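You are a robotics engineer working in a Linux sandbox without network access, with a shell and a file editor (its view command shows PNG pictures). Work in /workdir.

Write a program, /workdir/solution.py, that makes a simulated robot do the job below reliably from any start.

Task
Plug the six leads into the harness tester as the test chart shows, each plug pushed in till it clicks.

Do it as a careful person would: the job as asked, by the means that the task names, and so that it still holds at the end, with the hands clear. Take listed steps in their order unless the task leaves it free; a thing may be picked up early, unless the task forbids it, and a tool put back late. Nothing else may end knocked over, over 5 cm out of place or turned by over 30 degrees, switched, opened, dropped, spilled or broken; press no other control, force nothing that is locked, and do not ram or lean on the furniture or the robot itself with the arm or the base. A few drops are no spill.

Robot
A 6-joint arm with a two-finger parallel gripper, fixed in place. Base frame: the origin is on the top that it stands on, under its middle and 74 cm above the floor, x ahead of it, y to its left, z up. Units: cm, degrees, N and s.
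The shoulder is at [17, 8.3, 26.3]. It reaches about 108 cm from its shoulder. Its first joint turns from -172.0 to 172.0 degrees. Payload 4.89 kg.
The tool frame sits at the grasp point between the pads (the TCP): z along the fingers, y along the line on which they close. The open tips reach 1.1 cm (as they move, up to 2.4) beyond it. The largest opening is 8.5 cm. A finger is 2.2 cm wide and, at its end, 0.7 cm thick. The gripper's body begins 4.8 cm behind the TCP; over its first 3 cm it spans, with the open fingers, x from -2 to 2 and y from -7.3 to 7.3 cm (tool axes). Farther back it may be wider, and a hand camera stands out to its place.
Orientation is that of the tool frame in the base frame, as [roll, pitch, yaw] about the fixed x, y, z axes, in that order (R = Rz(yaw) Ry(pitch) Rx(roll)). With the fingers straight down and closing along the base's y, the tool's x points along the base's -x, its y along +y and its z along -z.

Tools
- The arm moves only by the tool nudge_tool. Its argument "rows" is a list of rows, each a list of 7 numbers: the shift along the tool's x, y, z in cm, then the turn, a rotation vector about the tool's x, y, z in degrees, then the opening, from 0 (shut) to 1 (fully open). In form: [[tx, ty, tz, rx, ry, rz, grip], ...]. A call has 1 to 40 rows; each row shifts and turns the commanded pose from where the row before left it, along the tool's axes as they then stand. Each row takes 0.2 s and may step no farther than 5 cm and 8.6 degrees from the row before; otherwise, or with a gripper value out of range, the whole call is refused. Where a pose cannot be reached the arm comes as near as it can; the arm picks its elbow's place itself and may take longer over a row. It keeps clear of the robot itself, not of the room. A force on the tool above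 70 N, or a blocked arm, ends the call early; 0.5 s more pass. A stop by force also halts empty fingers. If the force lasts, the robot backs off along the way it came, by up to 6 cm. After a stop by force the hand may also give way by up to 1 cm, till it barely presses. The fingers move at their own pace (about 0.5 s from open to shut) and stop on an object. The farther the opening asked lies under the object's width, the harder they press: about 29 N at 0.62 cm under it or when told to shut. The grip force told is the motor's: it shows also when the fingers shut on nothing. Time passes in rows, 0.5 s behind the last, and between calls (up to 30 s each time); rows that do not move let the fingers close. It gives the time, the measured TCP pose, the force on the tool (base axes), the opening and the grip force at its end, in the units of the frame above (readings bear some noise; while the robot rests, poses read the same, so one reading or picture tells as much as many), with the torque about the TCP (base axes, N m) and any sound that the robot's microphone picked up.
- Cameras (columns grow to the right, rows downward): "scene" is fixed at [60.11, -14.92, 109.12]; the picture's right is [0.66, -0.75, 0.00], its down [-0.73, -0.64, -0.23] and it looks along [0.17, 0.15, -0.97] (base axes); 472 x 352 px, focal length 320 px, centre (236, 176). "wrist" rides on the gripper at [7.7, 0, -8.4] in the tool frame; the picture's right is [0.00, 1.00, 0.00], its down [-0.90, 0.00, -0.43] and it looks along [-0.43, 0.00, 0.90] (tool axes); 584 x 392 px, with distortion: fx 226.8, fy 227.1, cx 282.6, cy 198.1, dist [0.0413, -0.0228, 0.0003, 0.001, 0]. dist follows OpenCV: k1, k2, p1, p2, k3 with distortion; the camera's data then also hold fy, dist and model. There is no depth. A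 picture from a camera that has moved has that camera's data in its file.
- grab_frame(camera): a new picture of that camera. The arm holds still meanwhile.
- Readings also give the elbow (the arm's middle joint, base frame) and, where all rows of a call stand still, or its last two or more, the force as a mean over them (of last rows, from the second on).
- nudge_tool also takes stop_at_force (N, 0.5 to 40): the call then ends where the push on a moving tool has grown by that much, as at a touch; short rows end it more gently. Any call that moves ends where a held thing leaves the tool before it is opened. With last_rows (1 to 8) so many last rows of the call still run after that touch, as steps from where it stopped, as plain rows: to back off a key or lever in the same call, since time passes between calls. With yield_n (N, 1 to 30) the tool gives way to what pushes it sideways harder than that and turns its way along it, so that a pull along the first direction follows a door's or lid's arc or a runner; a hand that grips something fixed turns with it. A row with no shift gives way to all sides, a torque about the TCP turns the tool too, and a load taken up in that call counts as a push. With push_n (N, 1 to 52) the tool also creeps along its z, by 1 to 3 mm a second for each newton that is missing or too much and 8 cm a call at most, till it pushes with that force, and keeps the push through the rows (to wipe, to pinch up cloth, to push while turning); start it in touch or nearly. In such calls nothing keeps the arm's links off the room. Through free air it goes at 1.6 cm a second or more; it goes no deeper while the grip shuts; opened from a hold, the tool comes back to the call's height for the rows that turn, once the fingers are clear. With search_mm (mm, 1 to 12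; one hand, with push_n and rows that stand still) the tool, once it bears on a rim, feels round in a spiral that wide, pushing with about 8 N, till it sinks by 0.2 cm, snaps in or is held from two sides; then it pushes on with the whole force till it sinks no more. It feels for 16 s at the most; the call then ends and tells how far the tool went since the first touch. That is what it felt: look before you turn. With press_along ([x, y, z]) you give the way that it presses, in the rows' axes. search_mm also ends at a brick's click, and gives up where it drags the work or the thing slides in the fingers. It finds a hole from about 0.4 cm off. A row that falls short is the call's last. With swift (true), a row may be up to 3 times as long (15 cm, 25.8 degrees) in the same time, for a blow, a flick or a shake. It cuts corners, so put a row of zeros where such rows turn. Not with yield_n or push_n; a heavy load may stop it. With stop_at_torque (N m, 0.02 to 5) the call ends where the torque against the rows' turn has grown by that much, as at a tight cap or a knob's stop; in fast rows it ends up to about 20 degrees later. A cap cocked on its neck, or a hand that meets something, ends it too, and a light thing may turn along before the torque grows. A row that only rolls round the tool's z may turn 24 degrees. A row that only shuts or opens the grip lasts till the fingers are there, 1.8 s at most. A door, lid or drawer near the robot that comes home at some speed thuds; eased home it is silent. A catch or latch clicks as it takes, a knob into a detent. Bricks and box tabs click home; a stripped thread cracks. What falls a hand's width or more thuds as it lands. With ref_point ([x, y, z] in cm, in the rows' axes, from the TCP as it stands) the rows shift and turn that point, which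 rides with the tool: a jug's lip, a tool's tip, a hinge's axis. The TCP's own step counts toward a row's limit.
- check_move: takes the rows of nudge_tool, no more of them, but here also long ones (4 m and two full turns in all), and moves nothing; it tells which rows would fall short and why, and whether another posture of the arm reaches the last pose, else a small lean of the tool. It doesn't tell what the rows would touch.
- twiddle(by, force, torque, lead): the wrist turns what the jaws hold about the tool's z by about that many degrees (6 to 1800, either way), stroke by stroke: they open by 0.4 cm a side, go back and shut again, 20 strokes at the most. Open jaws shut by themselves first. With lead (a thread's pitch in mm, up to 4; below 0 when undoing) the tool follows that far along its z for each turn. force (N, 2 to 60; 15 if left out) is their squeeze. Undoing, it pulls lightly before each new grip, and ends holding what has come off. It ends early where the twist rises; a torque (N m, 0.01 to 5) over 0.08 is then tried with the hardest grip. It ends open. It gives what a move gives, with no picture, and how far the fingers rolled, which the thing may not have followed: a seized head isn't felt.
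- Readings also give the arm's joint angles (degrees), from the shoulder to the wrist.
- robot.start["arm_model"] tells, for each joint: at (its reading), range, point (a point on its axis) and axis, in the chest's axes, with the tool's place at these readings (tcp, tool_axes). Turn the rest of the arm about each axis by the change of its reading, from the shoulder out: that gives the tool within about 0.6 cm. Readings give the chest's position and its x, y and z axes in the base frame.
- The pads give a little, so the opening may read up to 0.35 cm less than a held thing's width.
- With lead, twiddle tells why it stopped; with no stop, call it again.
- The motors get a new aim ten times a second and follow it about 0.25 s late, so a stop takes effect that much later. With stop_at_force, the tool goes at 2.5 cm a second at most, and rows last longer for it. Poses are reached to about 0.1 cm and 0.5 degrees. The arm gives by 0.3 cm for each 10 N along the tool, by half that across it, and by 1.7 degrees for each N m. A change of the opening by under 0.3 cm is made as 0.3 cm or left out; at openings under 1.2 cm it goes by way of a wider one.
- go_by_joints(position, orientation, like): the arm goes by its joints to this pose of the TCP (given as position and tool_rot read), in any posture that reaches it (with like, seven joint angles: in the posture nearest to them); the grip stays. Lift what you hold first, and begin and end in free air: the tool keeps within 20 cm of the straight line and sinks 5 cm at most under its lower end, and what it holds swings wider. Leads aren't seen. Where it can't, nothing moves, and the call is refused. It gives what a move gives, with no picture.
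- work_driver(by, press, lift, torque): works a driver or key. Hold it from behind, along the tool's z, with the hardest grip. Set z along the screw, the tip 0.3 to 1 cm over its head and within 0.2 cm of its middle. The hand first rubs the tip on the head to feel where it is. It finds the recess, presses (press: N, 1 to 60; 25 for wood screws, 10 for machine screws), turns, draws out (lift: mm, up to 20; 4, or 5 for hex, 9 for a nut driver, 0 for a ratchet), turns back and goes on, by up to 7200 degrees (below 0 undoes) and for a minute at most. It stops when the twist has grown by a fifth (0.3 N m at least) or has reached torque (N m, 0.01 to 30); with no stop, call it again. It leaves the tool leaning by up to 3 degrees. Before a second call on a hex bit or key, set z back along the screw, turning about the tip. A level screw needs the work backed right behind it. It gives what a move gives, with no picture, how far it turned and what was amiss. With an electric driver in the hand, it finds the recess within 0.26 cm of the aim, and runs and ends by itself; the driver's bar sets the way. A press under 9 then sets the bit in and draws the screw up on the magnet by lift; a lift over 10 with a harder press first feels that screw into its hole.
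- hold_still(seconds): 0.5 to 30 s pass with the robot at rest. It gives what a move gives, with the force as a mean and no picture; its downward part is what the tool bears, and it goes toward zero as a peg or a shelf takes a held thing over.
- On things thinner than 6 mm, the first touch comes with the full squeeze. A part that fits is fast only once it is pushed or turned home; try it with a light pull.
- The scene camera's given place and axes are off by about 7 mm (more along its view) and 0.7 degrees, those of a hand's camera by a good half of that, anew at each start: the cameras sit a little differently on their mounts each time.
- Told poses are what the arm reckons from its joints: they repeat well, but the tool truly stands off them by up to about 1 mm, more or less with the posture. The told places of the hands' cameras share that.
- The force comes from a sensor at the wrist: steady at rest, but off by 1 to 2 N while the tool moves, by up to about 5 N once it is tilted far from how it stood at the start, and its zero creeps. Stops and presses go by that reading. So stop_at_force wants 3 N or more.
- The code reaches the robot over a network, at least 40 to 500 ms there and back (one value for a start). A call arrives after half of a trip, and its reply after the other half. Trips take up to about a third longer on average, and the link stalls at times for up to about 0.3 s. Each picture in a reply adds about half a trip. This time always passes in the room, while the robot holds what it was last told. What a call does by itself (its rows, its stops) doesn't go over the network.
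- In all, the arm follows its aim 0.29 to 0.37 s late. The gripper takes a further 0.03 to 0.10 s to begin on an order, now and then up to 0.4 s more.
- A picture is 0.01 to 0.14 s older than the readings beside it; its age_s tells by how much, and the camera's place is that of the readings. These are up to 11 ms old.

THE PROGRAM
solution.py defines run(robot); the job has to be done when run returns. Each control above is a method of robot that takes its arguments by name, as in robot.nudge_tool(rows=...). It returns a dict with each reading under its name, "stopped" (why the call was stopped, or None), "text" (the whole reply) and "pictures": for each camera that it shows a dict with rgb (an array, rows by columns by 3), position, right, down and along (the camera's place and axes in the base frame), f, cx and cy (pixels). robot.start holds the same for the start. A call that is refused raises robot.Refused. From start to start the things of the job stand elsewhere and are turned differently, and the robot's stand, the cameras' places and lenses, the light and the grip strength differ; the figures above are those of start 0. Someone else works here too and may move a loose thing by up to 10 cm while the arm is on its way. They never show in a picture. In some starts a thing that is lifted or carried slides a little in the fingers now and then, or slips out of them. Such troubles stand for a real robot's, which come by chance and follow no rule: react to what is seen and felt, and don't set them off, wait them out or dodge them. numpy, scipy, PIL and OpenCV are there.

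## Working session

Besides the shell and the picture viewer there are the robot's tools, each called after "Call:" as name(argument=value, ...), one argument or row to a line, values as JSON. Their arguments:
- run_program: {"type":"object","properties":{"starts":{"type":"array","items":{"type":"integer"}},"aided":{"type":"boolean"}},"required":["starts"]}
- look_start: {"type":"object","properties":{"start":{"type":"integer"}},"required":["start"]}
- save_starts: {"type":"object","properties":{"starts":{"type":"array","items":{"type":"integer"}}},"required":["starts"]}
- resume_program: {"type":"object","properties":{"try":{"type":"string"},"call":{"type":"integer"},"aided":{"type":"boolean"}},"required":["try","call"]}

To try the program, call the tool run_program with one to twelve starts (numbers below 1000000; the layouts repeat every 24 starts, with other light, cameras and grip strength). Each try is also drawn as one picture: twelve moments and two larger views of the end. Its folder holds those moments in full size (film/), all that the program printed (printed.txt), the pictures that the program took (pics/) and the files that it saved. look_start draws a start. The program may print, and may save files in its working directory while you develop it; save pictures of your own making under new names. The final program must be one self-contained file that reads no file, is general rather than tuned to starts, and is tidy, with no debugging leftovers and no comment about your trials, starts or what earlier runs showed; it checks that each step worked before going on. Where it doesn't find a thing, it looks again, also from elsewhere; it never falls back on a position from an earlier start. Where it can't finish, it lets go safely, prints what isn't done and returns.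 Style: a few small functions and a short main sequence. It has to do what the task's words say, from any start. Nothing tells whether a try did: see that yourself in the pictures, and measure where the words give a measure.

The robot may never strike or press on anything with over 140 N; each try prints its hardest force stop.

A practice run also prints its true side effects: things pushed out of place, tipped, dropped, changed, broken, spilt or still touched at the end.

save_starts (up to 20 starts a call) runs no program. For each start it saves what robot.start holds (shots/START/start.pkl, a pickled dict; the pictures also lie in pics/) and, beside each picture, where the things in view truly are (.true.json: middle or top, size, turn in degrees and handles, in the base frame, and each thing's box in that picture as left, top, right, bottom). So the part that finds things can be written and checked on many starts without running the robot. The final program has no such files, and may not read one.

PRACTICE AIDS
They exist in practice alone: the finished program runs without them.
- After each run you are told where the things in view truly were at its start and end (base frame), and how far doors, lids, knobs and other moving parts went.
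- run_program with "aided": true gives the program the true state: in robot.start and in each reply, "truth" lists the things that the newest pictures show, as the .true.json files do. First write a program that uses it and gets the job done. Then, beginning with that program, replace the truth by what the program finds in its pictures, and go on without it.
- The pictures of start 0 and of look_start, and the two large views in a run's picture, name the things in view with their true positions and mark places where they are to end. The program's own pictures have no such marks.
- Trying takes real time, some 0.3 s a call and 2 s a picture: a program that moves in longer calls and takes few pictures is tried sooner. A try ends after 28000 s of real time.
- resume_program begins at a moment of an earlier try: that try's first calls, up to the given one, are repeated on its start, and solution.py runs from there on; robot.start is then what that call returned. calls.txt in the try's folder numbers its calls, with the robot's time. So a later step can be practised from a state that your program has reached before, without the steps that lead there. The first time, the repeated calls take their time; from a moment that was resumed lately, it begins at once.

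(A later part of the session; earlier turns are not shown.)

```bash
cd /workdir && cat p5_handle.py
```

```text
# ---------------------------------------------------------------- gripping

@dataclass
class Grasp:
    """A pose of the hand with its opening, and the plug that it takes. With a run-up it comes low, from the front."""
    place: np.ndarray
    angles: np.ndarray
    opening: float
    plug: Plug
    run_up: float = 0.0
    cost: float = 0.0

    @property
    def pose(self):
        return self.place, self.angles

    def way_in(self):
        entry = self.place + self.run_up * turn("z", self.plug.angles[0])[:, 1]
        along = hand_axes(self.angles)[:, 2]
        return [(entry + height * along / along[2], self.angles) for height in (APPROACH, 4.0, 0.0)] + [self.pose]

    def carrying(self, nose, angles=(0, 0, 0)):
        """The hand's pose that has the plug's nose at this place, and the plug at these angles."""
        change = turn("ZYX", angles) @ self.plug.axes.T
        return nose + change @ (self.place - self.plug.points(NOSE_TIP)), hand_angles(change @ hand_axes(self.angles))

    def carried(self, place, angles):
        """The plug, when the hand is at this pose."""
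        change = hand_axes(angles) @ hand_axes(self.angles).T
        return Plug(self.plug.colour, place + change @ (self.plug.place - self.place),
                    Rotation.from_matrix(change @ self.plug.axes).as_euler("ZYX", degrees=True))

    def finger_clutter(self, sights, inner, place):
        """How much lies at the tips and beside the fingers at some place, from a distance off the middle outward."""
        return np.array([clutter(sights, place + both_sides(lattice(
            ((-1.3, 1.3), (inner, self.opening / 2 + 0.85), depths), (9, 4, 5))) @ hand_axes(self.angles).T)
            for depths in ((1.2, TIP - 0.1), (-2.4, 0.6))])


def plug_grasp(plug, tilt, skew=0, front=0.85, lift=0.2, run_up=0.0):
    """Fingers on both sides of a plug, their front edge so far before its middle and their tips so high."""
    plug = replace(plug, angles=plug.angles + [skew, 0, 0])
    axes = hand_axes((0, 0, tilt))
    tips = corners(((-PAD_HALF, PAD_HALF), (0,), (TIP,))) @ axes.T
    place = [0, front - tips[:, 1].max(), lift - LYING_Z - tips[:, 2].min()]
    return Grasp(plug.points(place), hand_angles(plug.axes @ axes), 2.75 + 0.04 * abs(skew), plug, run_up)


def seat_angles(arm, grasp, socket):
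    """The angles of a held plug at which the arm reaches a socket: square, or at the end of its reach a little askew."""
    deep = socket_place(socket) + [0, 1, 0]
    leans = (side * amount * np.array([2, 1, 0]) for amount in np.arange(0, 2.85, 0.1) for side in (-1, 1))
    return next((angles for angles in leans if arm.in_reach(*grasp.carrying(deep, angles), margin=0.2)), None)


def tilts_for(arm, plug, socket):
    """The tilts of the hand with which a plug gets into a socket, each with how far askew; the squarest come first."""
    leans = {tilt: seat_angles(arm, plug_grasp(plug, tilt), socket) for tilt in (22, 32, 10, 42, 50)}
    found = sorted(((tilt, abs(lean[1])) for tilt, lean in leans.items() if lean is not None), key=lambda option: option[1])
    if not found:
        raise Trouble(f"{socket} is out of reach")
    return found


def ways_to_socket(bench, grasp, socket):
    """Paths that lift a plug and bring it before its socket; a first plug spreads its lead along the bench's front."""
    mouth, lean = socket_place(socket), seat_angles(bench.arm, grasp, socket)
    nose = grasp.plug.points(NOSE_TIP)
    lanes = (-14, -10, -5) if len(bench.open_sockets(grasp.plug.colour)) == 2 else (-7, -4)
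    if bench.loops_around(grasp.plug.place):
        lanes = sorted({max(lane, min(nose[1], -3.5)) for lane in lanes})
    lifted = raised(grasp.pose, CARRY_Z - grasp.plug.place[2])
    clear = lifted[0] - [0, max(nose[1] + 3.0, 0), 0], lifted[1]
    for lane in lanes if lean is not None else ():
        for inward in (1, 4):
            way = [lifted, clear, grasp.carrying(np.array([mouth[0] - inward * np.sign(mouth[0]), lane, CARRY_Z]), lean),
                   grasp.carrying(mouth + [0, -3.2, 1.2], lean)]
            if bench.is_open_way([grasp.pose] + way, 2.0, ignore_seated=True):
                yield way
                break


def plan_grasp(bench, plug, sights, socket):
    """The best grasp in which a loose plug can go into its socket, or None."""
    options, tilts = [], tilts_for(bench.arm, plug, socket)
    for (tilt, lean), skew, (front, lift), run_up in itertools.product(
            tilts, (0, -14, 14), ((0.85, 0.2), (0.85, 0.5), (0.3, 0.2), (0.3, 0.5)), (0, 2, 4, 6)):
        if run_up and (tilt > 32 or skew or front < 0.5):
            continue
        grasp = plug_grasp(plug, tilt, skew, front, lift, run_up)
        inner = 1.25 + 0.02 * abs(skew)
        grasp.cost = (0.004 * abs(tilt - (10 if run_up else 24)) + 0.4 * (lean - tilts[0][1]) + 0.018 * abs(skew)
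                      + 0.1 * (0.85 - front) + 0.15 * (lift - 0.2) + bench.chance.uniform(0, 0.03)
                      + grasp.finger_clutter(sights, inner, grasp.way_in()[2][0]) @ [3, 5])
        if run_up:
            grasp.cost += 0.15 + 0.02 * run_up + grasp.finger_clutter(sights, inner, grasp.place) @ [0.4, 1.5]
        options.append(grasp)
    return next((grasp for grasp in sorted(options, key=lambda grasp: grasp.cost)
                 if bench.can_take(grasp) and any(ways_to_socket(bench, grasp, socket))), None)


def take(bench, grasp, opening=0.0):
    """Come down on a grasp and shut the fingers; gives the width of what they hold."""
    arm = bench.arm
    over, near, entry, _ = grasp.way_in()
    bench.travel(over, grasp.opening)
    arm.move(near)
    if not arm.move(entry, step=0.5, force=6):
        if arm.pose()[0][2] > entry[0][2] + 0.4:
            raise Trouble("the fingers came down on something")
        arm.shift(0.12 * UP)
    if grasp.run_up and not arm.shift(grasp.place - entry[0], step=0.4, force=5):
        raise Trouble("the fingers ran into something")
    return arm.grip(opening)


def let_go(bench, opening=2.8):
    """Open the fingers a little and draw them out, up and away from the tester."""
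    arm = bench.arm
    if arm.opening <= 1:
        arm.grip(opening if arm.reply["grip_width"] < 2.3 else arm.reply["grip_width"] + 0.8)
    place, angles = arm.pose()
    if place[2] < SAFE_Z:
        along = hand_axes(angles)[:, 2]
        out = place + 2.5 * along / along[2], angles
        ways = [out, raised(out, max(SAFE_Z + 1 - out[0][2], 1))], [raised((place, angles), SAFE_Z + 1 - place[2])]
        arm.move(*ways[not arm.in_reach(*ways[0][-1])], step=1.0, force=15)


# ---------------------------------------------------------------- moving a plug to a better spot

def is_beneath(socket, plug):
    return plug.place[1] > -8 and abs(plug.place[0] - socket_place(socket)[0]) < 5


def hides(colour, plug):
    """How much a lead, once it hangs between its sockets, is in the way of a loose plug."""
    left, right = (socket_place(name)[0] for name in CHART[colour])
    x = np.linspace(left, right, 41)
    y = -4 - 0.43 * np.sqrt(CABLE_LENGTH ** 2 - (right - left) ** 2) * (1 - abs(np.linspace(-1, 1, 41)) ** 1.5)
    near = np.clip(1.6 - np.hypot(x - plug.place[0], y - plug.place[1]).min() / 3.5, 0, 1)
    inside = left < plug.place[0] < right and plug.place[1] > np.interp(plug.place[0], x, y)
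    return max(near, inside, 1.3 * any(is_beneath(name, plug) for name in CHART[colour]))


def free_spots(bench, plug, sights, socket):
    """Poses to which a plug can be swung on its cable, with room to be gripped there; the best come first."""
    anchors = [socket_place(name) + [0, -4, 0] for name in CHART[plug.colour] if name in bench.seated]
    room = lattice(((-2.8, 2.8), (-4.5, 2.5), (-0.5, 1.7)), (12, 15, 2))
    spots = []
    for across, along in itertools.product(np.arange(-15.0, 16.0, 2.5), np.arange(-20.0, 11.0, 2.5)):
        place = (plug.place + turn("z", plug.angles[0]) @ [across, along, 0]) * [1, 1, 0] + LYING_Z * UP
        spot = Plug(plug.colour, place, np.array([wrap(plug.angles[0] - np.degrees(np.arctan(across / 14))), 0, 0]))
        slack = all(np.linalg.norm(place - anchor) < CABLE_LENGTH - 4 for anchor in anchors)
        if slack and -27 < place[1] < -7 and abs(place[0]) < 38 and np.hypot(across, along) > 3:
            points = spot.points(room)
            unseen = 1 - np.max([sight.shows("shown", points) for sight in sights], axis=0).mean()
            spots.append((6 * clutter(sights, points, plug.colour) + 0.7 * unseen + 0.015 * np.hypot(across, along)
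                          + 0.002 * abs(spot.angles[0]) + 0.012 * abs(place[1] + 19) + bench.chance.uniform(0, 0.1)
                          + 0.8 * max(hides(colour, spot) for colour in CHART if colour != plug.colour), spot))
    tilt = tilts_for(bench.arm, plug, socket)[0][0]
    return ((cost, spot) for cost, spot in sorted(spots, key=lambda option: option[0])
            if bench.can_take(plug_grasp(spot, tilt)))


def cable_grasps(bench, plug, sights):
    """Pinches on the cable behind a plug; those near the plug, on this cable alone and with room come first."""
    flat = Plug(plug.colour, plug.place * [1, 1, 0] + LYING_Z * UP, plug.angles * [1, 0, 0])
    options = []
    for step, (point, heading, seen) in enumerate(trace_cable(sights, plug, 18)):
        others = clutter(sights, point + lattice(((-0.6, 0.6), (-1.5, 1.5), (0, 0.3)), (5, 11, 2)) @ turn("z", heading).T, plug.colour)
        for side, skew, tilt in itertools.product((0, 180), (0, -25, 25), (5, 25, 45)) if seen > 0.6 else ():
            angles = np.array([wrap(heading + side + skew), 0.0, tilt])
            axes = hand_axes(angles)
            lowest = point * [1, 1, 0] + turn("z", angles[0]) @ [0, -PAD_HALF * (1 - tilt / 60), 0.06]
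            grasp = Grasp(lowest - TIP * axes[:, 2] + PAD_HALF * axes[:, 0], angles, 1.6 + 0.03 * abs(skew), flat)
            if bench.is_free(*grasp.pose, grasp.opening):
                grasp.cost = (0.025 * abs(step - 1.5) + 0.003 * tilt + 0.005 * abs(skew) + 0.0005 * abs(angles[0]) + 2 * others
                              + grasp.finger_clutter(sights, 0.5 + 0.02 * abs(skew), grasp.place) @ [4, 8]
                              + bench.chance.uniform(0, 0.1))
                options.append(grasp)
    return (grasp for grasp in sorted(options, key=lambda grasp: grasp.cost) if bench.can_take(grasp))


def swept_clutter(grasp, path, sights):
    """How much lies in the way of the fingertips and of the plug, as a pinch follows a path."""
    plug_points = lattice(((-0.9, 0.9), (-2.5, 2.2), (-0.2, 1.0)), (3, 6, 2))
    tip_points = lattice(((-1.1, 1.1), (-0.9, 0.9), (0, TIP)), (3, 3, 3))
    total = 0.0
    for start, end in zip([grasp.pose] + path, path):
        length = np.linalg.norm(end[0] - start[0])
        poses = [np.split(pose, 2) for pose in np.linspace(np.concatenate(start), np.concatenate(end), int(length) + 2)[1:]]
        points = np.vstack([np.vstack([grasp.carried(*pose).points(plug_points), pose[0] + tip_points @ hand_axes(pose[1]).T])
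                            for pose in poses])
        total += length * clutter(sights, points, grasp.plug.colour)
    return total


def plan_pull(bench, plug, sights, socket):
    """A pinch on a plug's cable and the path that lifts or draws the plug to a free spot, or None."""
    spots = list(itertools.islice(free_spots(bench, plug, sights, socket), 16))
    options = []
    for grasp in itertools.islice(cable_grasps(bench, plug, sights), 6):
        rod = (grasp.place - plug.place) * [1, 1, 0]
        for (cost, spot), lift in itertools.product(spots, (0.7, 4.0) if np.linalg.norm(rod) < 8 else (0.7,)):
            end = grasp.carrying(spot.points(NOSE_TIP), spot.angles)
            path = [raised(grasp.pose, lift), raised(end, lift), raised(end, 0.3)]
            if bench.strains(grasp.place, end[0]) or lift > 1 and bench.strains(plug.place, spot.place):
                continue
            shoved = max(-(spot.place - plug.place) @ rod / np.linalg.norm(rod), 0) * (lift < 1)
            options.append((grasp.cost + cost + 0.1 * shoved + 0.6 * swept_clutter(grasp, path[:2], sights), grasp, path, spot))
    for cost, grasp, path, spot in sorted(options, key=lambda option: option[0]):
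        if bench.is_open_way(path, grasp.opening):
            log("pull", plug.colour, round(cost, 2), round(grasp.cost, 2), grasp.place.round(1), grasp.angles.round(), "lift", round(path[0][0][2] - grasp.place[2], 1), "to", spot.place.round(1), spot.angles.round())
            return grasp, path, spot
    return None


def pull_free(bench, plug, sights, socket):
    """Move an awkward plug by its cable to where it can be gripped; says whether a way was found."""
    plan = plan_pull(bench, plug, sights + bench.look_behind(plug), socket)
    if plan is None:
        return False
    grasp, path, spot = plan
    width = take(bench, grasp)
    log("pinch", width)
    if not 0.12 < width < 0.55:
        raise Trouble(f"the {plug.colour} cable was not pinched alone")
    if not bench.arm.move(*path, step=0.4, force=4):
        log("pull stopped", feel(bench.arm))
        back = (grasp.place - bench.arm.pose()[0]) * [1, 1, 0]
        bench.arm.shift(back * 3 / max(np.linalg.norm(back), 3), step=0.4, force=4)
        bench.arm.shift((path[-1][0] - bench.arm.pose()[0]) * UP, step=0.4, force=4)
    let_go(bench, 1.6)
    bench.last_seen[plug.colour] = spot.place
    return True


def lay_down(bench, grasp, spots, roll=0):
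    """Lay a held plug on the first of these spots that the hand gets to."""
    arm = bench.arm
    place, angles = arm.pose()
    if grasp.carried(place, angles).points(NOSE_TIP)[1] > -2.5 and place[2] > SOCKET_Z:
        arm.shift([0, -3, 0], step=0.5, force=25)
    for spot in spots:
        start, end = arm.pose(), grasp.carrying(spot.points(NOSE_TIP) + (0.2 + abs(roll) / 30) * UP, spot.angles + [0, roll, 0])
        path = [raised(start, max(CARRY_Z - grasp.carried(*start).place[2], 0)), raised(end, CARRY_Z - spot.place[2]), end]
        if arm.reply["grip_width"] > 1 and bench.is_open_way([start] + path, 2.0, ignore_seated=True):
            log("lay down", spot.place.round(1), spot.angles.round(), roll)
            if arm.move(*path[:2], step=1.0, force=6):
                arm.move(end, step=0.5, force=5)
                bench.last_seen[spot.colour] = spot.place
                return
    if arm.reply["grip_width"] > 1 and grasp.carried(*arm.pose()).place[1] < -7:
        arm.shift((grasp.place - arm.pose()[0]) * UP, step=0.5, force=4)


# ---------------------------------------------------------------- plugging in

def check_hold(bench, grasp):
    """The grasp, corrected by how far the picture shows the plug to have slid along its length."""
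    arm = bench.arm
    view, plug = arm.look(), grasp.carried(*arm.pose())
    window = np.zeros(view.picture["rgb"].shape[:2], np.uint8)
    for box in (((-0.8, 0.8), (-2.6, 1.6), (0.6, 0.8)), ((-1.6, 1.6), (1.5, 3.4), (0.6, 0.8))):
        cv2.fillConvexPoly(window, cv2.convexHull(view.pixels(plug.points(corners(box))).round().astype(np.int32)), 1)
    fitted = fit_plug([Sight(view, arm.white, window == 0)], plug, ("along",))
    slid = (fitted.place - plug.place) @ plug.axes[:, 1]
    log("hold", arm.reply["grip_width"], "slid", round(slid, 2), round(fitted.match, 2), truth_near(bench, plug))
    if fitted.match < 0.3 or not -0.7 < slid < 1.0:
        raise Trouble(f"the {plug.colour} plug is not in its place between the fingers")
    return replace(grasp, plug=replace(grasp.plug, place=grasp.plug.points([0, slid, 0])))


def press(bench, grasp, socket, lean):
    """Push a held plug at its socket, and rock it where it sticks; says whether it clicked, and how deep it went."""
    arm = bench.arm
    for pitch in (0, 6, -6):
        heard, nose = len(arm.sounds), grasp.carried(*arm.pose()).points(NOSE_TIP)
        angles = lean + [0, 0, pitch]
        arm.move(grasp.carrying(nose, angles), grasp.carrying(nose * [1, 0, 1] + [0, 2.3, 0], angles), step=0.15, force=22)
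        depth = grasp.carried(*arm.pose()).points(NOSE_TIP)[1]
        log("push", socket, (0, 0, pitch), (grasp.carried(*arm.pose()).points(NOSE_TIP) - socket_place(socket)).round(2), arm.reply["grip_width"], arm.sounds[heard:], bool(arm.reply["stopped"]))
        if arm.sounds[heard:][-1:] == ["snap"]:
            return True, depth
        if arm.reply["grip_width"] < 1.5 or depth > 1.2:
            raise Trouble(f"the plug gave way in the fingers at {socket}")
        if depth < 0.25 or not arm.reply["stopped"]:
            break
    return False, depth


def is_wedged(arm):
    """Whether the held plug resists a small move to the side."""
    start = arm.pose()
    free = arm.shift([-0.6 * np.sign(start[0][0]), 0, 0], step=0.1, force=6)
    arm.move(start, step=0.2, force=20)
    return not free


def push_home(bench, grasp, socket):
    """Get a held plug into its socket, aiming a little beside where it does not enter; says whether it clicked."""
    arm, lean = bench.arm, seat_angles(bench.arm, grasp, socket)
    for x, z in AIMS if lean is not None else ():
        nose = grasp.carried(*arm.pose()).points(NOSE_TIP)
        out = [grasp.carrying(nose * [1, 0, 1] + [0, -0.7, 0], lean)] if nose[1] > -0.7 else []
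        arm.move(*out, grasp.carrying(socket_place(socket) + [x, -0.7, z], lean), step=0.5, force=25 if out else 10)
        clicked, depth = press(bench, grasp, socket, lean)
        if clicked or depth > 0.38 and is_wedged(arm):
            return clicked
    raise Trouble(f"the plug did not enter {socket}")


def carry(bench, grasp, socket):
    """Bring a held plug before its socket; where its lead catches, go back and take another way."""
    for way in ways_to_socket(bench, grasp, socket):
        if bench.arm.move(*way, step=1.0, force=6):
            return
        log("caught", feel(bench.arm))
        if bench.arm.reply["grip_width"] < 1.5:
            raise Trouble(f"the {grasp.plug.colour} plug slipped from the fingers")
    raise Trouble(f"the {grasp.plug.colour} lead was caught on the way")


def pick_up(bench, grasp, misses):
    """Take a plug; gives the grasp as it came out, and whether the plug is square in the fingers."""
    width = take(bench, grasp)
    log("grasp", grasp.angles.round(1), grasp.opening, "run-up", grasp.run_up, round(grasp.cost, 2), width)
    is_square = abs(width - PLUG_WIDTH) < 0.085 + 0.03 * misses
    if not 1.45 < width < 2.5 or not is_square and not misses:
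        raise Trouble(f"the {grasp.plug.colour} plug is not square in the fingers")
    return check_hold(bench, grasp), is_square


def set_aside(bench, grasp, sights, socket):
    """Lay a held plug on a free spot; one that lay on its side is rolled over on the way."""
    spots = (spot for _, spot in free_spots(bench, grasp.plug, sights, socket)
             if not bench.strains(grasp.plug.place, spot.place))
    roll = bench.chance.choice((-35, 35)) if bench.arm.reply["grip_width"] < 1.78 else 0
    lay_down(bench, grasp, [*itertools.islice(spots, 2), grasp.plug], roll)
    let_go(bench)


def insert(bench, grasp, sights, socket, misses):
    """Take a plug, carry it to its socket and push it home. Where that fails, lay it on a free spot."""
    grasp, is_square = pick_up(bench, grasp, misses)
    try:
        if not is_square:
            raise Trouble(f"the {grasp.plug.colour} plug lies on its side or edge")
        carry(bench, grasp, socket)
        grasp = check_hold(bench, grasp)
        clicked = push_home(bench, grasp, socket)
    except Trouble as trouble:
        log("failed", trouble)
        set_aside(bench, grasp, sights, socket)
        raise
    let_go(bench)
    if clicked:
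        bench.seated.add(socket)
    else:
        reseat(bench, socket)


# ---------------------------------------------------------------- plugs that stick in their sockets

def grasp_in_socket(bench, socket, gap, from_behind=False):
    """A grasp on a plug that stands so far out of its socket: on its sides, or behind its shoulders."""
    for roll, tilt in itertools.product((0, -3.5, 3.5, -7, 7, -9, 9), (32, 42, 22)):
        plug = Plug(COLOUR_OF[socket], socket_place(socket) + [0, SEATED_Y - gap, 0], np.array([0.0, roll, 0.0]))
        behind = {"front": BODY[0, 1], "lift": LYING_Z - 2 * PAD_HALF * np.sin(np.radians(tilt))}
        grasp = plug_grasp(plug, tilt, **behind if from_behind else {})
        if bench.can_take(grasp, ignore_seated=True) and bench.arm.in_reach(grasp.place + [0, 1.5, 0], grasp.angles):
            return grasp
    raise Trouble(f"the plug in {socket} is out of reach")


def tamp(bench, socket):
    """Push the plug in a socket on from behind, a fingertip on each side of its cable; says whether it clicked."""
    arm, heard = bench.arm, len(bench.arm.sounds)
    take(bench, grasp_in_socket(bench, socket, 1.1, from_behind=True), opening=1.0)
    arm.shift([0, 2.5, 0], step=0.15, force=24)
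    log("tamp", socket, arm.sounds[heard:], feel(arm)[:22])
    arm.shift([0, -0.9, 0], step=0.5, force=24)
    let_go(bench)
    return "snap" in arm.sounds[heard:]


def reseat(bench, socket):
    """Push home a plug that sticks short of its seat; one that stays stuck is drawn out for a new try."""
    clicked = socket in bench.seated
    bench.seated.discard(socket)
    for _ in range(3):
        clicked |= tamp(bench, socket)
        gap = bench.look_at_sockets([socket]).get(socket)
        if gap is None:
            return
        if clicked and gap < FLUSH:
            return bench.seated.add(socket)
    grasp = grasp_in_socket(bench, socket, gap)
    if abs(take(bench, grasp) - PLUG_WIDTH) < 0.25:
        lay_down(bench, grasp, [Plug(grasp.plug.colour, np.array([0.8 * grasp.place[0], -12, LYING_Z]), np.zeros(3))])
    raise Trouble(f"the plug did not click into {socket}")


def check_sockets(bench, names):
    """Look at some sockets, and push home the plugs that stick in them short of the click; says whether all was well."""
    gaps = bench.look_at_sockets(names)
    doubtful = [name for name in names if name not in bench.seated or gaps.get(name, np.inf) > FLUSH]
    bench.seated -= set(doubtful) - set(gaps)
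    for name in [name for name in doubtful if name in gaps]:
        try:
            reseat(bench, name)
        except Trouble as trouble:
            log("TROUBLE", trouble)
            let_go(bench)
    return not doubtful


# ---------------------------------------------------------------- what to do next

def pair_ends(plugs, sockets):
    """Each loose plug with its socket, the left one with A; the one that spreads the lead more comes first."""
    if len(sockets) == 1 or len(plugs) == 1:
        return {min(sockets, key=lambda name: abs(socket_place(name)[0] - plugs[0].place[0])): plugs[0]}
    right = sum(plug.axes[:, 0] for plug in plugs) + [0.3, 0, 0]
    left, right = sorted(plugs, key=lambda plug: plug.place @ right)
    spreads = [abs(socket_place(name)[0] - other.place[0]) for name, other in zip(sockets, (right, left))]
    return dict([(sockets[0], left), (sockets[1], right)][::1 if spreads[0] > spreads[1] else -1])


def handle(bench, wanted, aside, tries=9):
    """Plug in the plug for a socket, or only set it aside; an awkward one is freed first. Says whether it went on."""
    colour, seated, pulls, misses = COLOUR_OF[wanted], set(bench.seated), 0, 0
    for attempt in range(tries):
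        try:
            ends = pair_ends(bench.find(colour), bench.open_sockets(colour))
            socket = sorted(ends, key=lambda name: name != wanted)[attempt // 4 % len(ends)]
            plug, sights = bench.inspect(ends[socket])
            grasp = plan_grasp(bench, plug, sights, socket)
            log("plug", colour, socket, plug.place.round(2), plug.angles.round(1), round(plug.match, 2), grasp and round(grasp.cost, 2), truth_near(bench, plug))
            awkward = grasp is None or grasp.cost > 0.75 + 0.4 * pulls or misses > 2 * pulls + 1
            pulls += awkward
            if awkward and pull_free(bench, plug, sights, socket):
                if aside:
                    return True
            elif grasp and aside:
                sights += bench.look_behind(plug)
                set_aside(bench, pick_up(bench, grasp, misses)[0], sights, socket)
                return True
            elif grasp:
                insert(bench, grasp, sights, socket, misses)
        except Trouble as trouble:
            log("TROUBLE", trouble)
            misses += 1
            let_go(bench)
            bench.go_home()
            check_sockets(bench, bench.open_sockets(colour))
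        if "pop" in bench.arm.sounds:
            check_sockets(bench, COLOUR_OF)
            bench.arm.sounds.clear()
        if bench.seated != seated:
            return True
    return False


def first_lead(bench, found, sights):
    """The first lead of the order that takes begun and upper ones first and hangs the fewest over loose plugs."""
    above = {colour: set().union(*(lying_on(sights, plug) for plug in plugs)) for colour, plugs in found.items()}
    cost = {(early, late): (late in above[early]) + sum(hides(early, plug) for plug in found[late])
            + 0.4 * (len(bench.open_sockets(late)) == 1) for early in found for late in found}
    log({colour: ([(*p.place[:2].round().astype(int).tolist(), round(p.angles[0])) for p in plugs], *above[colour]) for colour, plugs in found.items()})
    return min(itertools.permutations(found), key=lambda order: sum(cost[pair] for pair in itertools.combinations(order, 2)))[0]


def next_step(bench, colours, movable):
    """The socket whose plug is next, and whether it is only set aside. No lead is hung over a plug that can be moved."""
    found, sights = bench.survey(colours)
    lead = first_lead(bench, found, sights)
    loose = sum(found.values(), [])
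    in_the_way = [plug for plug in loose if plug.colour in movable - {lead} and hides(lead, plug) > 0.5]
    colour = max(in_the_way, key=lambda plug: hides(lead, plug)).colour if in_the_way else lead
    sockets = bench.open_sockets(colour)
    if len(sockets) == 1 or not found[colour]:
        return sockets[0], colour != lead and len(sockets) == 1
    ends = pair_ends(found[colour], sockets)

    def drawback(socket):
        covered = sum(is_beneath(socket, plug) for plug in loose if plug is not ends[socket])
        return covered - 0.6 * any(plug is ends[socket] for plug in in_the_way)

    return min(ends, key=drawback), False
```

```bash
cd /workdir && cat main_a.py dev.py build.sh final.sh sm.sh lg.sh vf.py seat.py
```

```text
# ---------------------------------------------------------------- the job

def plug_all(bench):
    """Plug in one plug after the other; a lead that will not go in is left for the next round."""
    stuck, set_aside_so_far = set(), []
    for _ in range(STEPS):
        colours = [colour for colour in CHART if bench.open_sockets(colour) and colour not in stuck]
        if not colours:
            break
        socket, aside = next_step(bench, colours, {colour for colour in colours if set_aside_so_far.count(colour) < 3})
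        log("STEP", socket, "aside" * aside)
        set_aside_so_far += [COLOUR_OF[socket]] * aside
        if not handle(bench, socket, aside):
            stuck.add(COLOUR_OF[socket])


def withdraw(bench):
    """Let go and bring the hand clear of the work."""
    with contextlib.suppress(Trouble):
        let_go(bench)
    with contextlib.suppress(Trouble):
        bench.go_home()
        bench.arm.shift(10 * UP)


def run(robot):
    arm = Arm(robot)
    try:
        calibrate(arm)
    except Trouble as trouble:
        print(f"Not done: no lead is plugged in, since {trouble}.")
        return
    bench = Bench(arm)
    for _ in range(ROUNDS):
        try:
            plug_all(bench)
            if check_sockets(bench, COLOUR_OF):
                break
        except Trouble as trouble:
            print(f"Trouble: {trouble}.")
            withdraw(bench)
    withdraw(bench)
    left = [f"{colour} in {name}" for name, colour in COLOUR_OF.items() if name not in bench.seated]
    log("SEATED", len(bench.seated), left)
    print(f"Not done: {', '.join(left)}." if left else "All twelve plugs have clicked in and sit as the chart shows.")
# ---------------------------------------------------------------- dev only
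import pickle, time, traceback
np.set_printoptions(suppress=True, linewidth=200)
LOG = open('log.txt', 'w')
class Proxy:
    def __init__(s, robot):
        s._r = robot; s.start = robot.start; s.Refused = robot.Refused; s.n = 0; s.truth = None; s.arm = None; s.calls = 0; s.bench = None
        global PROXY; PROXY = s
    def __getattr__(s, name):
        f = getattr(s._r, name)
        def call(**k):
            r = f(**k); s.calls += 1
            if name == 'grab_frame':
                s.n += 1; s.truth = r.get('truth'); a = s.arm; pic = dict(r['pictures'][k['camera']])
                pic['rgb'] = cv2.imencode('.png', pic['rgb'])[1]
                pickle.dump(dict(pic=pic, truth=s.truth, tester=a.tester, mount=a.mount, white=a.white, seated={n: COLOUR_OF[n] for n in s.bench.seated} if s.bench else {},
                                 reply={x: a.reply[x] for x in ('position', 'tool_rot', 'grip_width', 'clock')}, call=s.calls), open(f'f{s.n:03d}.pkl', 'wb'))
            elif r.get('stopped') and 'as much as was asked' not in r['stopped']: log('  stopped:', r['stopped'][:150])
            if 'heard' in r['text'] and 'heard: snap\n' not in r['text'] + '\n': log('  ', [l for l in r['text'].split('\n') if 'heard' in l])
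            return r
        return call
_init = Arm.__init__
def _init2(self, robot):
    robot = Proxy(robot); _init(self, robot); robot.arm = self
Arm.__init__ = _init2
_binit = Bench.__init__
def _binit2(self, arm):
    _binit(self, arm); arm.robot.bench = self
    pickle.dump((arm.tester, arm.mount, arm.white, arm.hand), open('calib.pkl', 'wb'))
Bench.__init__ = _binit2
T0 = time.time()
def log(*a):
    LOG.write(f"[c{PROXY.calls} f{PROXY.n} t{PROXY.arm.reply['clock']:.0f} w{time.time()-T0:.0f}] " + ' '.join(map(str, a)) + '\n'); LOG.flush()
def truth_near(bench, plug):
    t = bench.arm.tester; out = []
    for x in PROXY.truth or []:
        if x['name'] == plug.colour + ' plug':
            p = turn('z', -t[2]) @ (np.array(x['centre']) - [t[0], t[1], 0])
            out.append((np.linalg.norm(p - plug.place), f"TRUE d{(p - plug.place).round(2)} yaw {wrap(x['yaw'] - t[2]):.0f} tilt {x['tilt']} z {x.get('foot_top_z')}"))
    return min(out)[1] if out else ''


def resume(robot, rundir, start, seated=None, opening=FULL_OPEN):
    s = pickle.load(open(f'/workdir/shots/{start % 24}/start.pkl', 'rb'))
    for k in ('arm_model', 'chest position'): robot.start.setdefault(k, s[k])
    arm = Arm(robot)
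    arm.tester, arm.mount, arm.white, arm.hand = pickle.load(open(f'/workdir/runs/{rundir}/calib.pkl', 'rb'))
    arm.opening = opening
    bench = Bench(arm); bench.seated = set(seated or ())
    return arm, bench
def feel(arm):
    back = turn('z', -arm.tester[2]); r = arm.reply
    heard = [l for l in r['text'].split('\n') if 'heard' in l or 'sound' in l]
    return f"p{arm.pose()[0].round(2)} a{arm.pose()[1].round(1)} F{(back @ r['wrist_force']).round(1)} T{(back @ r['torque']).round(2)} w{r['grip_width']} {heard}"
#!/bin/bash
cd /workdir; cat p1_base.py p2_tester.py p3_see.py p4_bench.py p5_handle.py dev.py ${1:-main_a.py} > solution.py; python -m py_compile solution.py; python -m pyflakes solution.py 2>/dev/null
#!/bin/bash
# tidy build without logging -> solution.py
cd /workdir; for f in p1_base.py p2_tester.py p3_see.py p4_bench.py p5_handle.py main_a.py; do python - $f <<'PY'
import sys,re
s=''.join(l for l in open(sys.argv[1]) if not re.match(r'\s*log\(',l))
print(s.strip('\n')+'\n\n')
PY
done | python -c "import sys;print(sys.stdin.read().rstrip('\n'))" > solution.py; python -m py_compile solution.py; python -m pyflakes solution.py 2>/dev/null; grep -n 'log(\|truth\|feel(' solution.py
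#!/bin/bash
# only the unusual lines of runs
for r in "$@"; do echo "== $r"; ./lg.sh $r 1 | python -c "
import sys,re
for l in sys.stdin:
    l=l.rstrip()
    if re.search(r'\] (hold|grasp|\{)',l): continue
    m=re.search(r' plug \w+ [AB]\d \[.*\] \[.*\] ([\d.]+) ([\d.]+|None) ',l+' ')
    if m and m[2]!='None' and float(m[2])<0.6 and float(m[1])>0.65: continue
    if ' push ' in l and \"['snap']\" in l: print('.'+l.split()[4],end=' '); continue
    m=re.search(r' socket [AB]\d (\S+)',l)
    if m and (m[1]=='None' or float(m[1])<0.18): continue
    if ' push ' in l: print(l.split()[0][1:] if '(0, 0, 0)' in l else '', re.search(r'\) \[\S+ (\S+)',l)[1],end=' '); continue
    print(l[:int('${W:-125}')])
"; done
#!/bin/bash
# compact log: lg.sh RUNDIR
sed 's/ w[0-9]*\]/]/; s/ \+/ /g; s/\[ /[/g; s/ \]/]/g; s/TRUE d/T/; s/tilt /t/; s/yaw /y/; s/np.float64//g' /workdir/runs/$1/log.txt | awk '!/ socket [AB].* 0\.[789][0-9]* / || S' S=$2 | cut -c1-${W:-150}
import sys,pickle,cv2,numpy as np
ims=[]
def load(d,n):
    f=pickle.load(open(f'{d}/f{int(n):03d}.pkl','rb'))
    if f['pic']['rgb'].ndim<3: f['pic']['rgb']=cv2.imdecode(f['pic']['rgb'],1)
    return f
if __name__=="__main__":
    d=sys.argv[1]
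    for n in sys.argv[2:]:
        z=n.endswith('z'); n=n.rstrip('z')
        im=load(d,n)['pic']['rgb'][...,::-1].copy()
        if z: im=cv2.resize(im[130:326,140:432],(584,392),interpolation=cv2.INTER_CUBIC)
        im=cv2.resize(im,(584,392))
        cv2.putText(im,n,(5,20),0,.7,(255,0,255),2); ims.append(im)
    k=2 if len(ims)<=6 else 3
    while len(ims)%k: ims.append(ims[0]*0)
    cv2.imwrite('tmp/a.png',np.vstack([np.hstack(ims[i:i+k]) for i in range(0,len(ims),k)]))
import sys,glob,pickle,numpy as np
from scipy.spatial.transform import Rotation as R
d=sys.argv[1]
def sp(name):
    n=int(name[1]); s,k=(-1,6-n) if name[0]=='A' else (1,n-1); return s*(3.5+4.2*k)
state={}
for fn in sorted(glob.glob(d+'/f[0-9]*.pkl')):
    f=pickle.load(open(fn,'rb')); t=f['tester']
    for x in f['truth'] or []:
        if x['name'].endswith(' plug') and 'yaw' in x:
            p=R.from_euler('z',-t[2],degrees=True).as_matrix()@(np.array(x['centre'])-[t[0],t[1],0])
            c=x['name'].split()[0]
            for s,col in f['seated'].items():
                if col==c and abs(p[0]-sp(s))<1 and p[1]>-3.5 and p[2]>3:
                    v=(round(p[1],1),round(p[2],1),round((x['yaw']-t[2]+180)%360-180),x['tilt'])
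                    if s not in state or abs(state[s][0][0]-v[0])>.11 or abs(state[s][0][2]-v[2])>1 or abs(state[s][0][3]-v[3])>1: print(fn[-8:],f['call'],s,c,v); state[s]=[v,fn]
                    state[s][1]=fn[-8:]
print({s:v[1] for s,v in state.items()})
```

Call:
run_program(
  starts=[2,3,4],
  aided=true,
)

```text
start 2: the program ran to its end; ended at 4521 s after 2373 calls; force stops 0; side effects: none; picture: runs/023_start2/film.png
truly, at the start (base frame, cm): red lead middle [83.2, 3.5, 0.3]; red plug middle [80.1, 15.5, 0.8], turned 1.0 degrees; red plug middle [85.7, 15.7, 0.8], turned 1.0 degrees; blue lead middle [35.6, 2.6, 0.3]; blue plug middle [39.5, 14.4, 0.8], turned -31.0 degrees; blue plug middle [44.3, 11.5, 0.8], turned -31.0 degrees; yellow lead middle [97.0, -11.2, 0.3]; yellow plug middle [94.9, 1.0, 0.8], turned -3.0 degrees; yellow plug middle [100.5, 0.7, 0.8], turned -3.0 degrees; white lead middle [65.4, -7.1, 0.5]; white plug middle [57.6, 2.6, 0.8], turned 27.0 degrees; white plug middle [62.8, 5.1, 0.8], turned 25.0 degrees; orange lead middle [65.2, -3.7, 0.4]; orange plug middle [70.4, 7.5, 0.8], turned -37.0 degrees; orange plug middle [74.9, 4.1, 0.8], turned -37.0 degrees; black lead middle [97.7, 2.7, 0.4]
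truly, at the end (base frame, cm): red lead middle [80.4, 8.6, 2.1]; red plug middle [83.7, 17.9, 4.3], turned 1.0 degrees; red plug middle [85.3, 10.4, 1.1], turned 53.0 degrees; blue lead middle [67.5, 7.5, 2.7]; blue plug middle [55.7, 18.1, 4.6], turned 1.0 degrees; blue plug middle [79.4, 18.0, 4.6], turned -4.0 degrees; yellow lead middle [75.9, 9.7, 3.9]; yellow plug middle [59.9, 18.1, 4.6], turned 0.0 degrees; yellow plug middle [92.1, 18.1, 4.6], turned -1.0 degrees; white lead middle [80.0, 11.6, 3.5]; white plug middle [64.2, 18.0, 4.6], turned -177.0 degrees; white plug middle [96.2, 18.0, 4.6], turned -3.0 degrees; orange lead middle [71.8, 6.2, 1.7]; orange plug middle [68.4, 18.0, 4.6], turned 2.0 degrees; orange plug middle [81.0, 4.2, 1.4], turned 179.0 degrees; black lead middle [77.0, 9.0, 2.3]
Not done: red in A1, orange in B6.

start 3: the program ran to its end; ended at 1666 s after 873 calls; force stops 0; side effects: none; picture: runs/023_start3/film.png
truly, at the start (base frame, cm): red lead middle [78.2, -2.7, 0.3]; red plug middle [76.8, 9.6, 0.8], turned -6.0 degrees; red plug middle [82.4, 8.9, 0.8], turned -6.0 degrees; blue lead middle [37.7, 8.5, 0.3]; blue plug middle [36.4, 20.8, 0.8], turned -7.0 degrees; blue plug middle [41.9, 20.2, 0.8], turned -7.0 degrees; yellow lead middle [102.8, -7.0, 0.3]; yellow plug middle [102.0, 5.4, 0.8], turned -9.0 degrees; yellow plug middle [107.5, 4.5, 0.8], turned -9.0 degrees; white lead middle [54.6, -6.7, 0.3]; white plug middle [55.4, 5.7, 0.8], turned -17.0 degrees; white plug middle [60.7, 4.1, 0.8], turned -17.0 degrees; orange lead middle [71.8, 4.3, 0.3]; orange plug middle [70.7, 16.7, 0.8], turned -8.0 degrees; orange plug middle [76.2, 15.9, 0.8], turned -8.0 degrees; black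 lead middle [96.5, 0.3, 0.3]
truly, at the end (base frame, cm): red lead middle [67.6, 9.8, 2.8]; red plug middle [51.5, 18.1, 4.6], turned 0.0 degrees; red plug middle [83.7, 18.1, 4.6], turned 0.0 degrees; blue lead middle [67.9, 7.7, 2.6]; blue plug middle [55.7, 18.1, 4.6], turned 0.0 degrees; blue plug middle [79.5, 18.1, 4.6], turned 0.0 degrees; yellow lead middle [76.0, 9.6, 3.5]; yellow plug middle [59.9, 18.1, 4.6], turned 0.0 degrees; yellow plug middle [92.1, 18.1, 4.6], turned 0.0 degrees; white lead middle [80.2, 9.7, 3.3]; white plug middle [64.1, 18.1, 4.6], turned 0.0 degrees; white plug middle [96.3, 18.1, 4.6], turned 0.0 degrees; orange lead middle [73.7, 7.8, 1.9]; orange plug middle [68.3, 18.1, 4.6], turned 0.0 degrees; orange plug middle [69.8, 16.8, 1.1], turned 28.0 degrees; black lead middle [79.9, 6.8, 2.2]
Not done: orange in B6.

start 4: the program ran to its end; ended at 4842 s after 2812 calls; force stops 0; side effects: none; picture: runs/023_start4/film.png
truly, at the start (base frame, cm): red lead middle [87.5, -4.0, 0.3]; red plug middle [78.3, 4.4, 0.8], turned 35.0 degrees; red plug middle [82.9, 7.5, 0.8], turned 35.0 degrees; blue lead middle [38.5, 4.5, 0.3]; blue plug middle [42.3, 16.3, 0.8], turned -31.0 degrees; blue plug middle [47.1, 13.4, 0.8], turned -31.0 degrees; yellow lead middle [103.6, 5.0, 0.3]; white lead middle [52.9, -7.2, 0.3]; white plug middle [56.6, 4.6, 0.8], turned -30.0 degrees; white plug middle [61.4, 1.8, 0.8], turned -30.0 degrees; orange lead middle [64.5, 0.9, 0.3]; orange plug middle [59.7, 12.4, 0.8], turned -28.0 degrees; orange plug middle [64.7, 9.8, 0.8], turned -28.0 degrees; black lead middle [85.0, 3.7, 0.9]
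truly, at the end (base frame, cm): red lead middle [65.3, 13.0, 2.4]; red plug middle [51.5, 18.1, 4.6], turned 0.0 degrees; red plug middle [69.9, 17.2, 1.8], turned 121.0 degrees; blue lead middle [76.3, 5.7, 1.6]; blue plug middle [71.5, 14.0, 1.0], turned -2.0 degrees; blue plug middle [79.5, 18.0, 4.7], turned 0.0 degrees; yellow lead middle [75.9, 9.5, 2.1]; yellow plug middle [60.0, 18.0, 4.5], turned 4.0 degrees; yellow plug middle [92.0, 18.0, 4.6], turned -3.0 degrees; white lead middle [84.0, 6.6, 1.6]; white plug middle [68.9, 14.6, 1.5], turned 45.0 degrees; white plug middle [96.2, 17.9, 4.6], turned -4.0 degrees; orange lead middle [84.9, 10.6, 3.1]; orange plug middle [68.5, 18.0, 4.5], turned 5.0 degrees; orange plug middle [100.4, 18.0, 4.6], turned -3.0 degrees; black lead middle [80.1, 9.8, 2.5]
Not done: red in B2, blue in A2, white in A4.
```

```bash
cd /workdir && W=150 ./sm.sh 023_start3
```

```text
== 023_start3
[c27 f10 t35] STEP A5
.A5 [c50 f18 t85] STEP B6 aside
[c56 f21 t97] plug orange B6 [-0.2 -6.49 0.8] [-23.2 0. 0.] 0.82 1.02 T[-0.05 -0.03 0.] y-24 t90 z [0.0, 1.6]
[c60 f23 t102] pull orange 0.81 0.29 [-2.7 -12.3 2.5] [-23. 0. 5.] lift 4.0 to [-4.8 -23.6 0.8] [-33. 0. 0.]
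[c64 f23 t112] pinch 0.36
[c74 f26 t139] STEP A1
.A1 [c98 f34 t196] STEP B2
.B2 [c121 f42 t242] STEP A6
.A6 [c145 f50 t298] STEP B3
.B3 [c168 f58 t342] STEP B6
[c174 f61 t352] plug orange B6 [-4.85 -30.9 0.8] [-113.7 0. 0.] 0.81 1.01 T[0.01 -0.02 0.] y-114 t90 z [0.0, 1.6]
[c178 f63 t358] pull orange 0.7 0.31 [-10.4 -28.5 2.5] [70. 0. 5.] lift 0.7 to [-5.1 -25.3 0.8] [-94. 0. 0.]
[c182 f63 t369] pinch 0.36
c201 0.23 c203 0.05 c205 0.06 c207 -0.07 c209 -0.02 c211 -0.08 c213 -0.08 [c213 f68 t453] failed the plug did not enter B6
[c214 f68 t456] lay down [-2.5 -20.7 0.8] [-71. 0. 0.] 0
[c218 f68 t478] TROUBLE the plug did not enter B6
[c229 f73 t493] plug orange B6 [-2.16 -19.89 1.14] [-70. 0. -9.2] 0.8 0.69 T[-0.08 -0.03 -0.04] y21 t82 z [-0.1, 2.4]
[c234 f74 t503] failed the orange plug lies on its side or edge
[c234 f74 t503] lay down [5.5 -11.8 0.8] [-50. 0. 0.] 35
[c238 f74 t520] TROUBLE the orange plug lies on its side or edge
[c249 f79 t534] plug orange B6 [4.79 -11.51 1.15] [-97.3 -0. -15.5] 0.85 0.95 T[0.07 0.09 0.05] y82 t73 z [-0.3, 2.6]
[c253 f79 t545] TROUBLE the orange plug is not square in the fingers
[c266 f84 t564] plug orange B6 [7.18 -11.03 0.96] [-93. -0. -6.7] 0.78 0.73 T[0.08 0.01 0.04] y85 t80 z [-0.2, 2.2]
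[c270 f84 t576] TROUBLE the orange plug is not square in the fingers
[c283 f89 t594] plug orange B6 [9.41 -10.49 0.8] [-90.9 0. 0.] 0.81 0.78 T[-0.05 -0.03 0.] y89 t90 z [0.0, 1.6]
[c287 f91 t600] pull orange 2.07 0.35 [6.3 -10.4 2.5] [85. 0. 5.] lift 4.0 to [-8.1 -7.7 0.8] [-81. 0. 0.]
[c291 f91 t610] pinch 0.82
[c291 f91 t610] TROUBLE the orange cable was not pinched alone
c313 0.21 c315 -0.07 c317 -0.07 c319 0.18 c321 0.17 c323 -0.09 c325 -0.09 [c325 f98 t689] failed the plug did not enter B6
[c326 f98 t691] lay down [-6.5 -9.6 0.8] [-74. 0. 0.] 0
[c330 f98 t714] TROUBLE the plug did not enter B6
[c350 f106 t744] failed the orange plug lies on its side or edge
[c350 f106 t744] lay down [-5.9 -13.1 0.8] [-53. 0. 0.] 35
[c354 f106 t758] TROUBLE the orange plug lies on its side or edge
[c365 f111 t773] plug orange B6 [-5.97 -11.58 1.15] [-44.5 0. -7.1] 0.78 0.76 T[-0.08 0.06 -0.05] y4 t84 z [-0.1, 2.4]
c375 -0.15 c377 -0.06 c379 -0.09 c381 0.01 c383 0.04 c385 -0. c387 -0.06 [c387 f113 t839] failed the plug did not enter B6
[c388 f113 t841] lay down [-5.1 -8.1 0.8] [-48. 0. 0.] 35
[c392 f113 t864] TROUBLE the plug did not enter B6
[c403 f118 t878] STEP B5
.B5 [c427 f126 t934] STEP A4
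.A4 [c450 f134 t981] STEP B1
.B1 [c474 f142 t1045] STEP A2
.A2 [c497 f150 t1088] STEP A3
.A3 [c521 f158 t1147] STEP B4
.B4 [c558 f173 t1208] STEP B6
[c564 f176 t1216] plug orange B6 [-7.14 -3.56 1.2] [44.6 0. 1.7] 0.72 None T[-0.01 0.03 -0.1] y44 t90 z [-0.1, 2.3]
[c568 f178 t1222] pull orange 1.95 0.51 [-4.4 -6.9 2.5] [24. 0. 45.] lift 4.0 to [-8.9 -8.9 0.8] [64. 0. 0.]
[c572 f178 t1231] pinch 0.33
[c573 f178 t1233] pull stopped p[-4.44 -6.84 4.45] a[23.6 0.1 44.9] F[2.7 1.5 -1.7] T[0.05 0.18 0.16] w0.33 []
[c589 f184 t1256] plug orange B6 [-6.13 -2.6 0.8] [26.6 0. 0.] 0.66 None T[-0.11 -0.13 0.3] y28 t90 z [0.0, 2.3]
[c605 f192 t1280] plug orange B6 [-6.13 -2.56 0.8] [26.2 0. 0.] 0.65 None T[-0.11 -0.16 0.3] y28 t90 z [0.0, 2.3]
[c621 f200 t1303] plug orange B6 [-6.13 -2.59 0.8] [26.3 0. 0.] 0.66 None T[-0.12 -0.14 0.3] y28 t90 z [0.0, 2.3]
[c637 f208 t1327] plug orange B6 [-6.13 -2.6 0.8] [26.7 0. 0.] 0.67 None T[-0.12 -0.12 0.3] y28 t90 z [0.0, 2.3]
[c653 f216 t1350] plug orange B6 [-6.12 -2.56 0.8] [26. 0. 0.] 0.66 None T[-0.13 -0.16 0.3] y28 t90 z [0.0, 2.3]
[c669 f224 t1373] plug orange B6 [-6.16 -2.57 0.8] [26.3 0. 0.] 0.65 None T[-0.09 -0.15 0.3] y28 t90 z [0.0, 2.3]
[c679 f229 t1387] plug orange B6 [-6.16 -2.58 0.8] [26.4 0. 0.] 0.65 None T[-0.09 -0.15 0.3] y28 t90 z [0.0, 2.3]
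[c695 f237 t1410] plug orange B6 [-6.16 -2.58 0.8] [26.1 0. 0.] 0.67 None T[-0.09 -0.14 0.3] y28 t90 z [0.0, 2.3]
[c719 f249 t1439] STEP B6
[c731 f255 t1459] plug orange B6 [-6.15 -2.58 0.8] [26.5 0. 0.] 0.67 None T[-0.1 -0.15 0.3] y28 t90 z [0.0, 2.3]
[c747 f263 t1483] plug orange B6 [-6.15 -2.59 0.8] [26.4 0. 0.] 0.67 None T[-0.1 -0.14 0.3] y28 t90 z [0.0, 2.3]
[c763 f271 t1506] plug orange B6 [-6.14 -2.59 0.8] [26.4 0. 0.] 0.67 None T[-0.1 -0.14 0.3] y28 t90 z [0.0, 2.3]
[c779 f279 t1529] plug orange B6 [-6.14 -2.59 0.8] [26.3 0. 0.] 0.67 None T[-0.11 -0.13 0.3] y28 t90 z [0.0, 2.3]
[c795 f287 t1554] plug orange B6 [-6.14 -2.59 0.8] [26.4 0. 0.] 0.66 None T[-0.1 -0.14 0.3] y28 t90 z [0.0, 2.3]
[c811 f295 t1580] plug orange B6 [-6.12 -2.58 0.8] [25.9 0. 0.] 0.65 None T[-0.13 -0.15 0.3] y28 t90 z [0.0, 2.3]
[c827 f303 t1604] plug orange B6 [-6.18 -2.57 0.8] [26.5 0. 0.] 0.67 None T[-0.07 -0.16 0.3] y28 t90 z [0.0, 2.3]
[c843 f311 t1628] plug orange B6 [-6.13 -2.57 0.8] [26.3 0. 0.] 0.67 None T[-0.11 -0.16 0.3] y28 t90 z [0.0, 2.3]
[c853 f316 t1641] plug orange B6 [-6.13 -2.58 0.8] [25.9 0. 0.] 0.65 None T[-0.12 -0.15 0.3] y28 t90 z [0.0, 2.3]
[c873 f325 t1666] SEATED 11 ['orange in B6']
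```

```bash
cd /workdir && W=170 ./lg.sh 023_start3 1 | sed -n '/STEP B6$/,$p' | head -60
```

```text
(no output)
```

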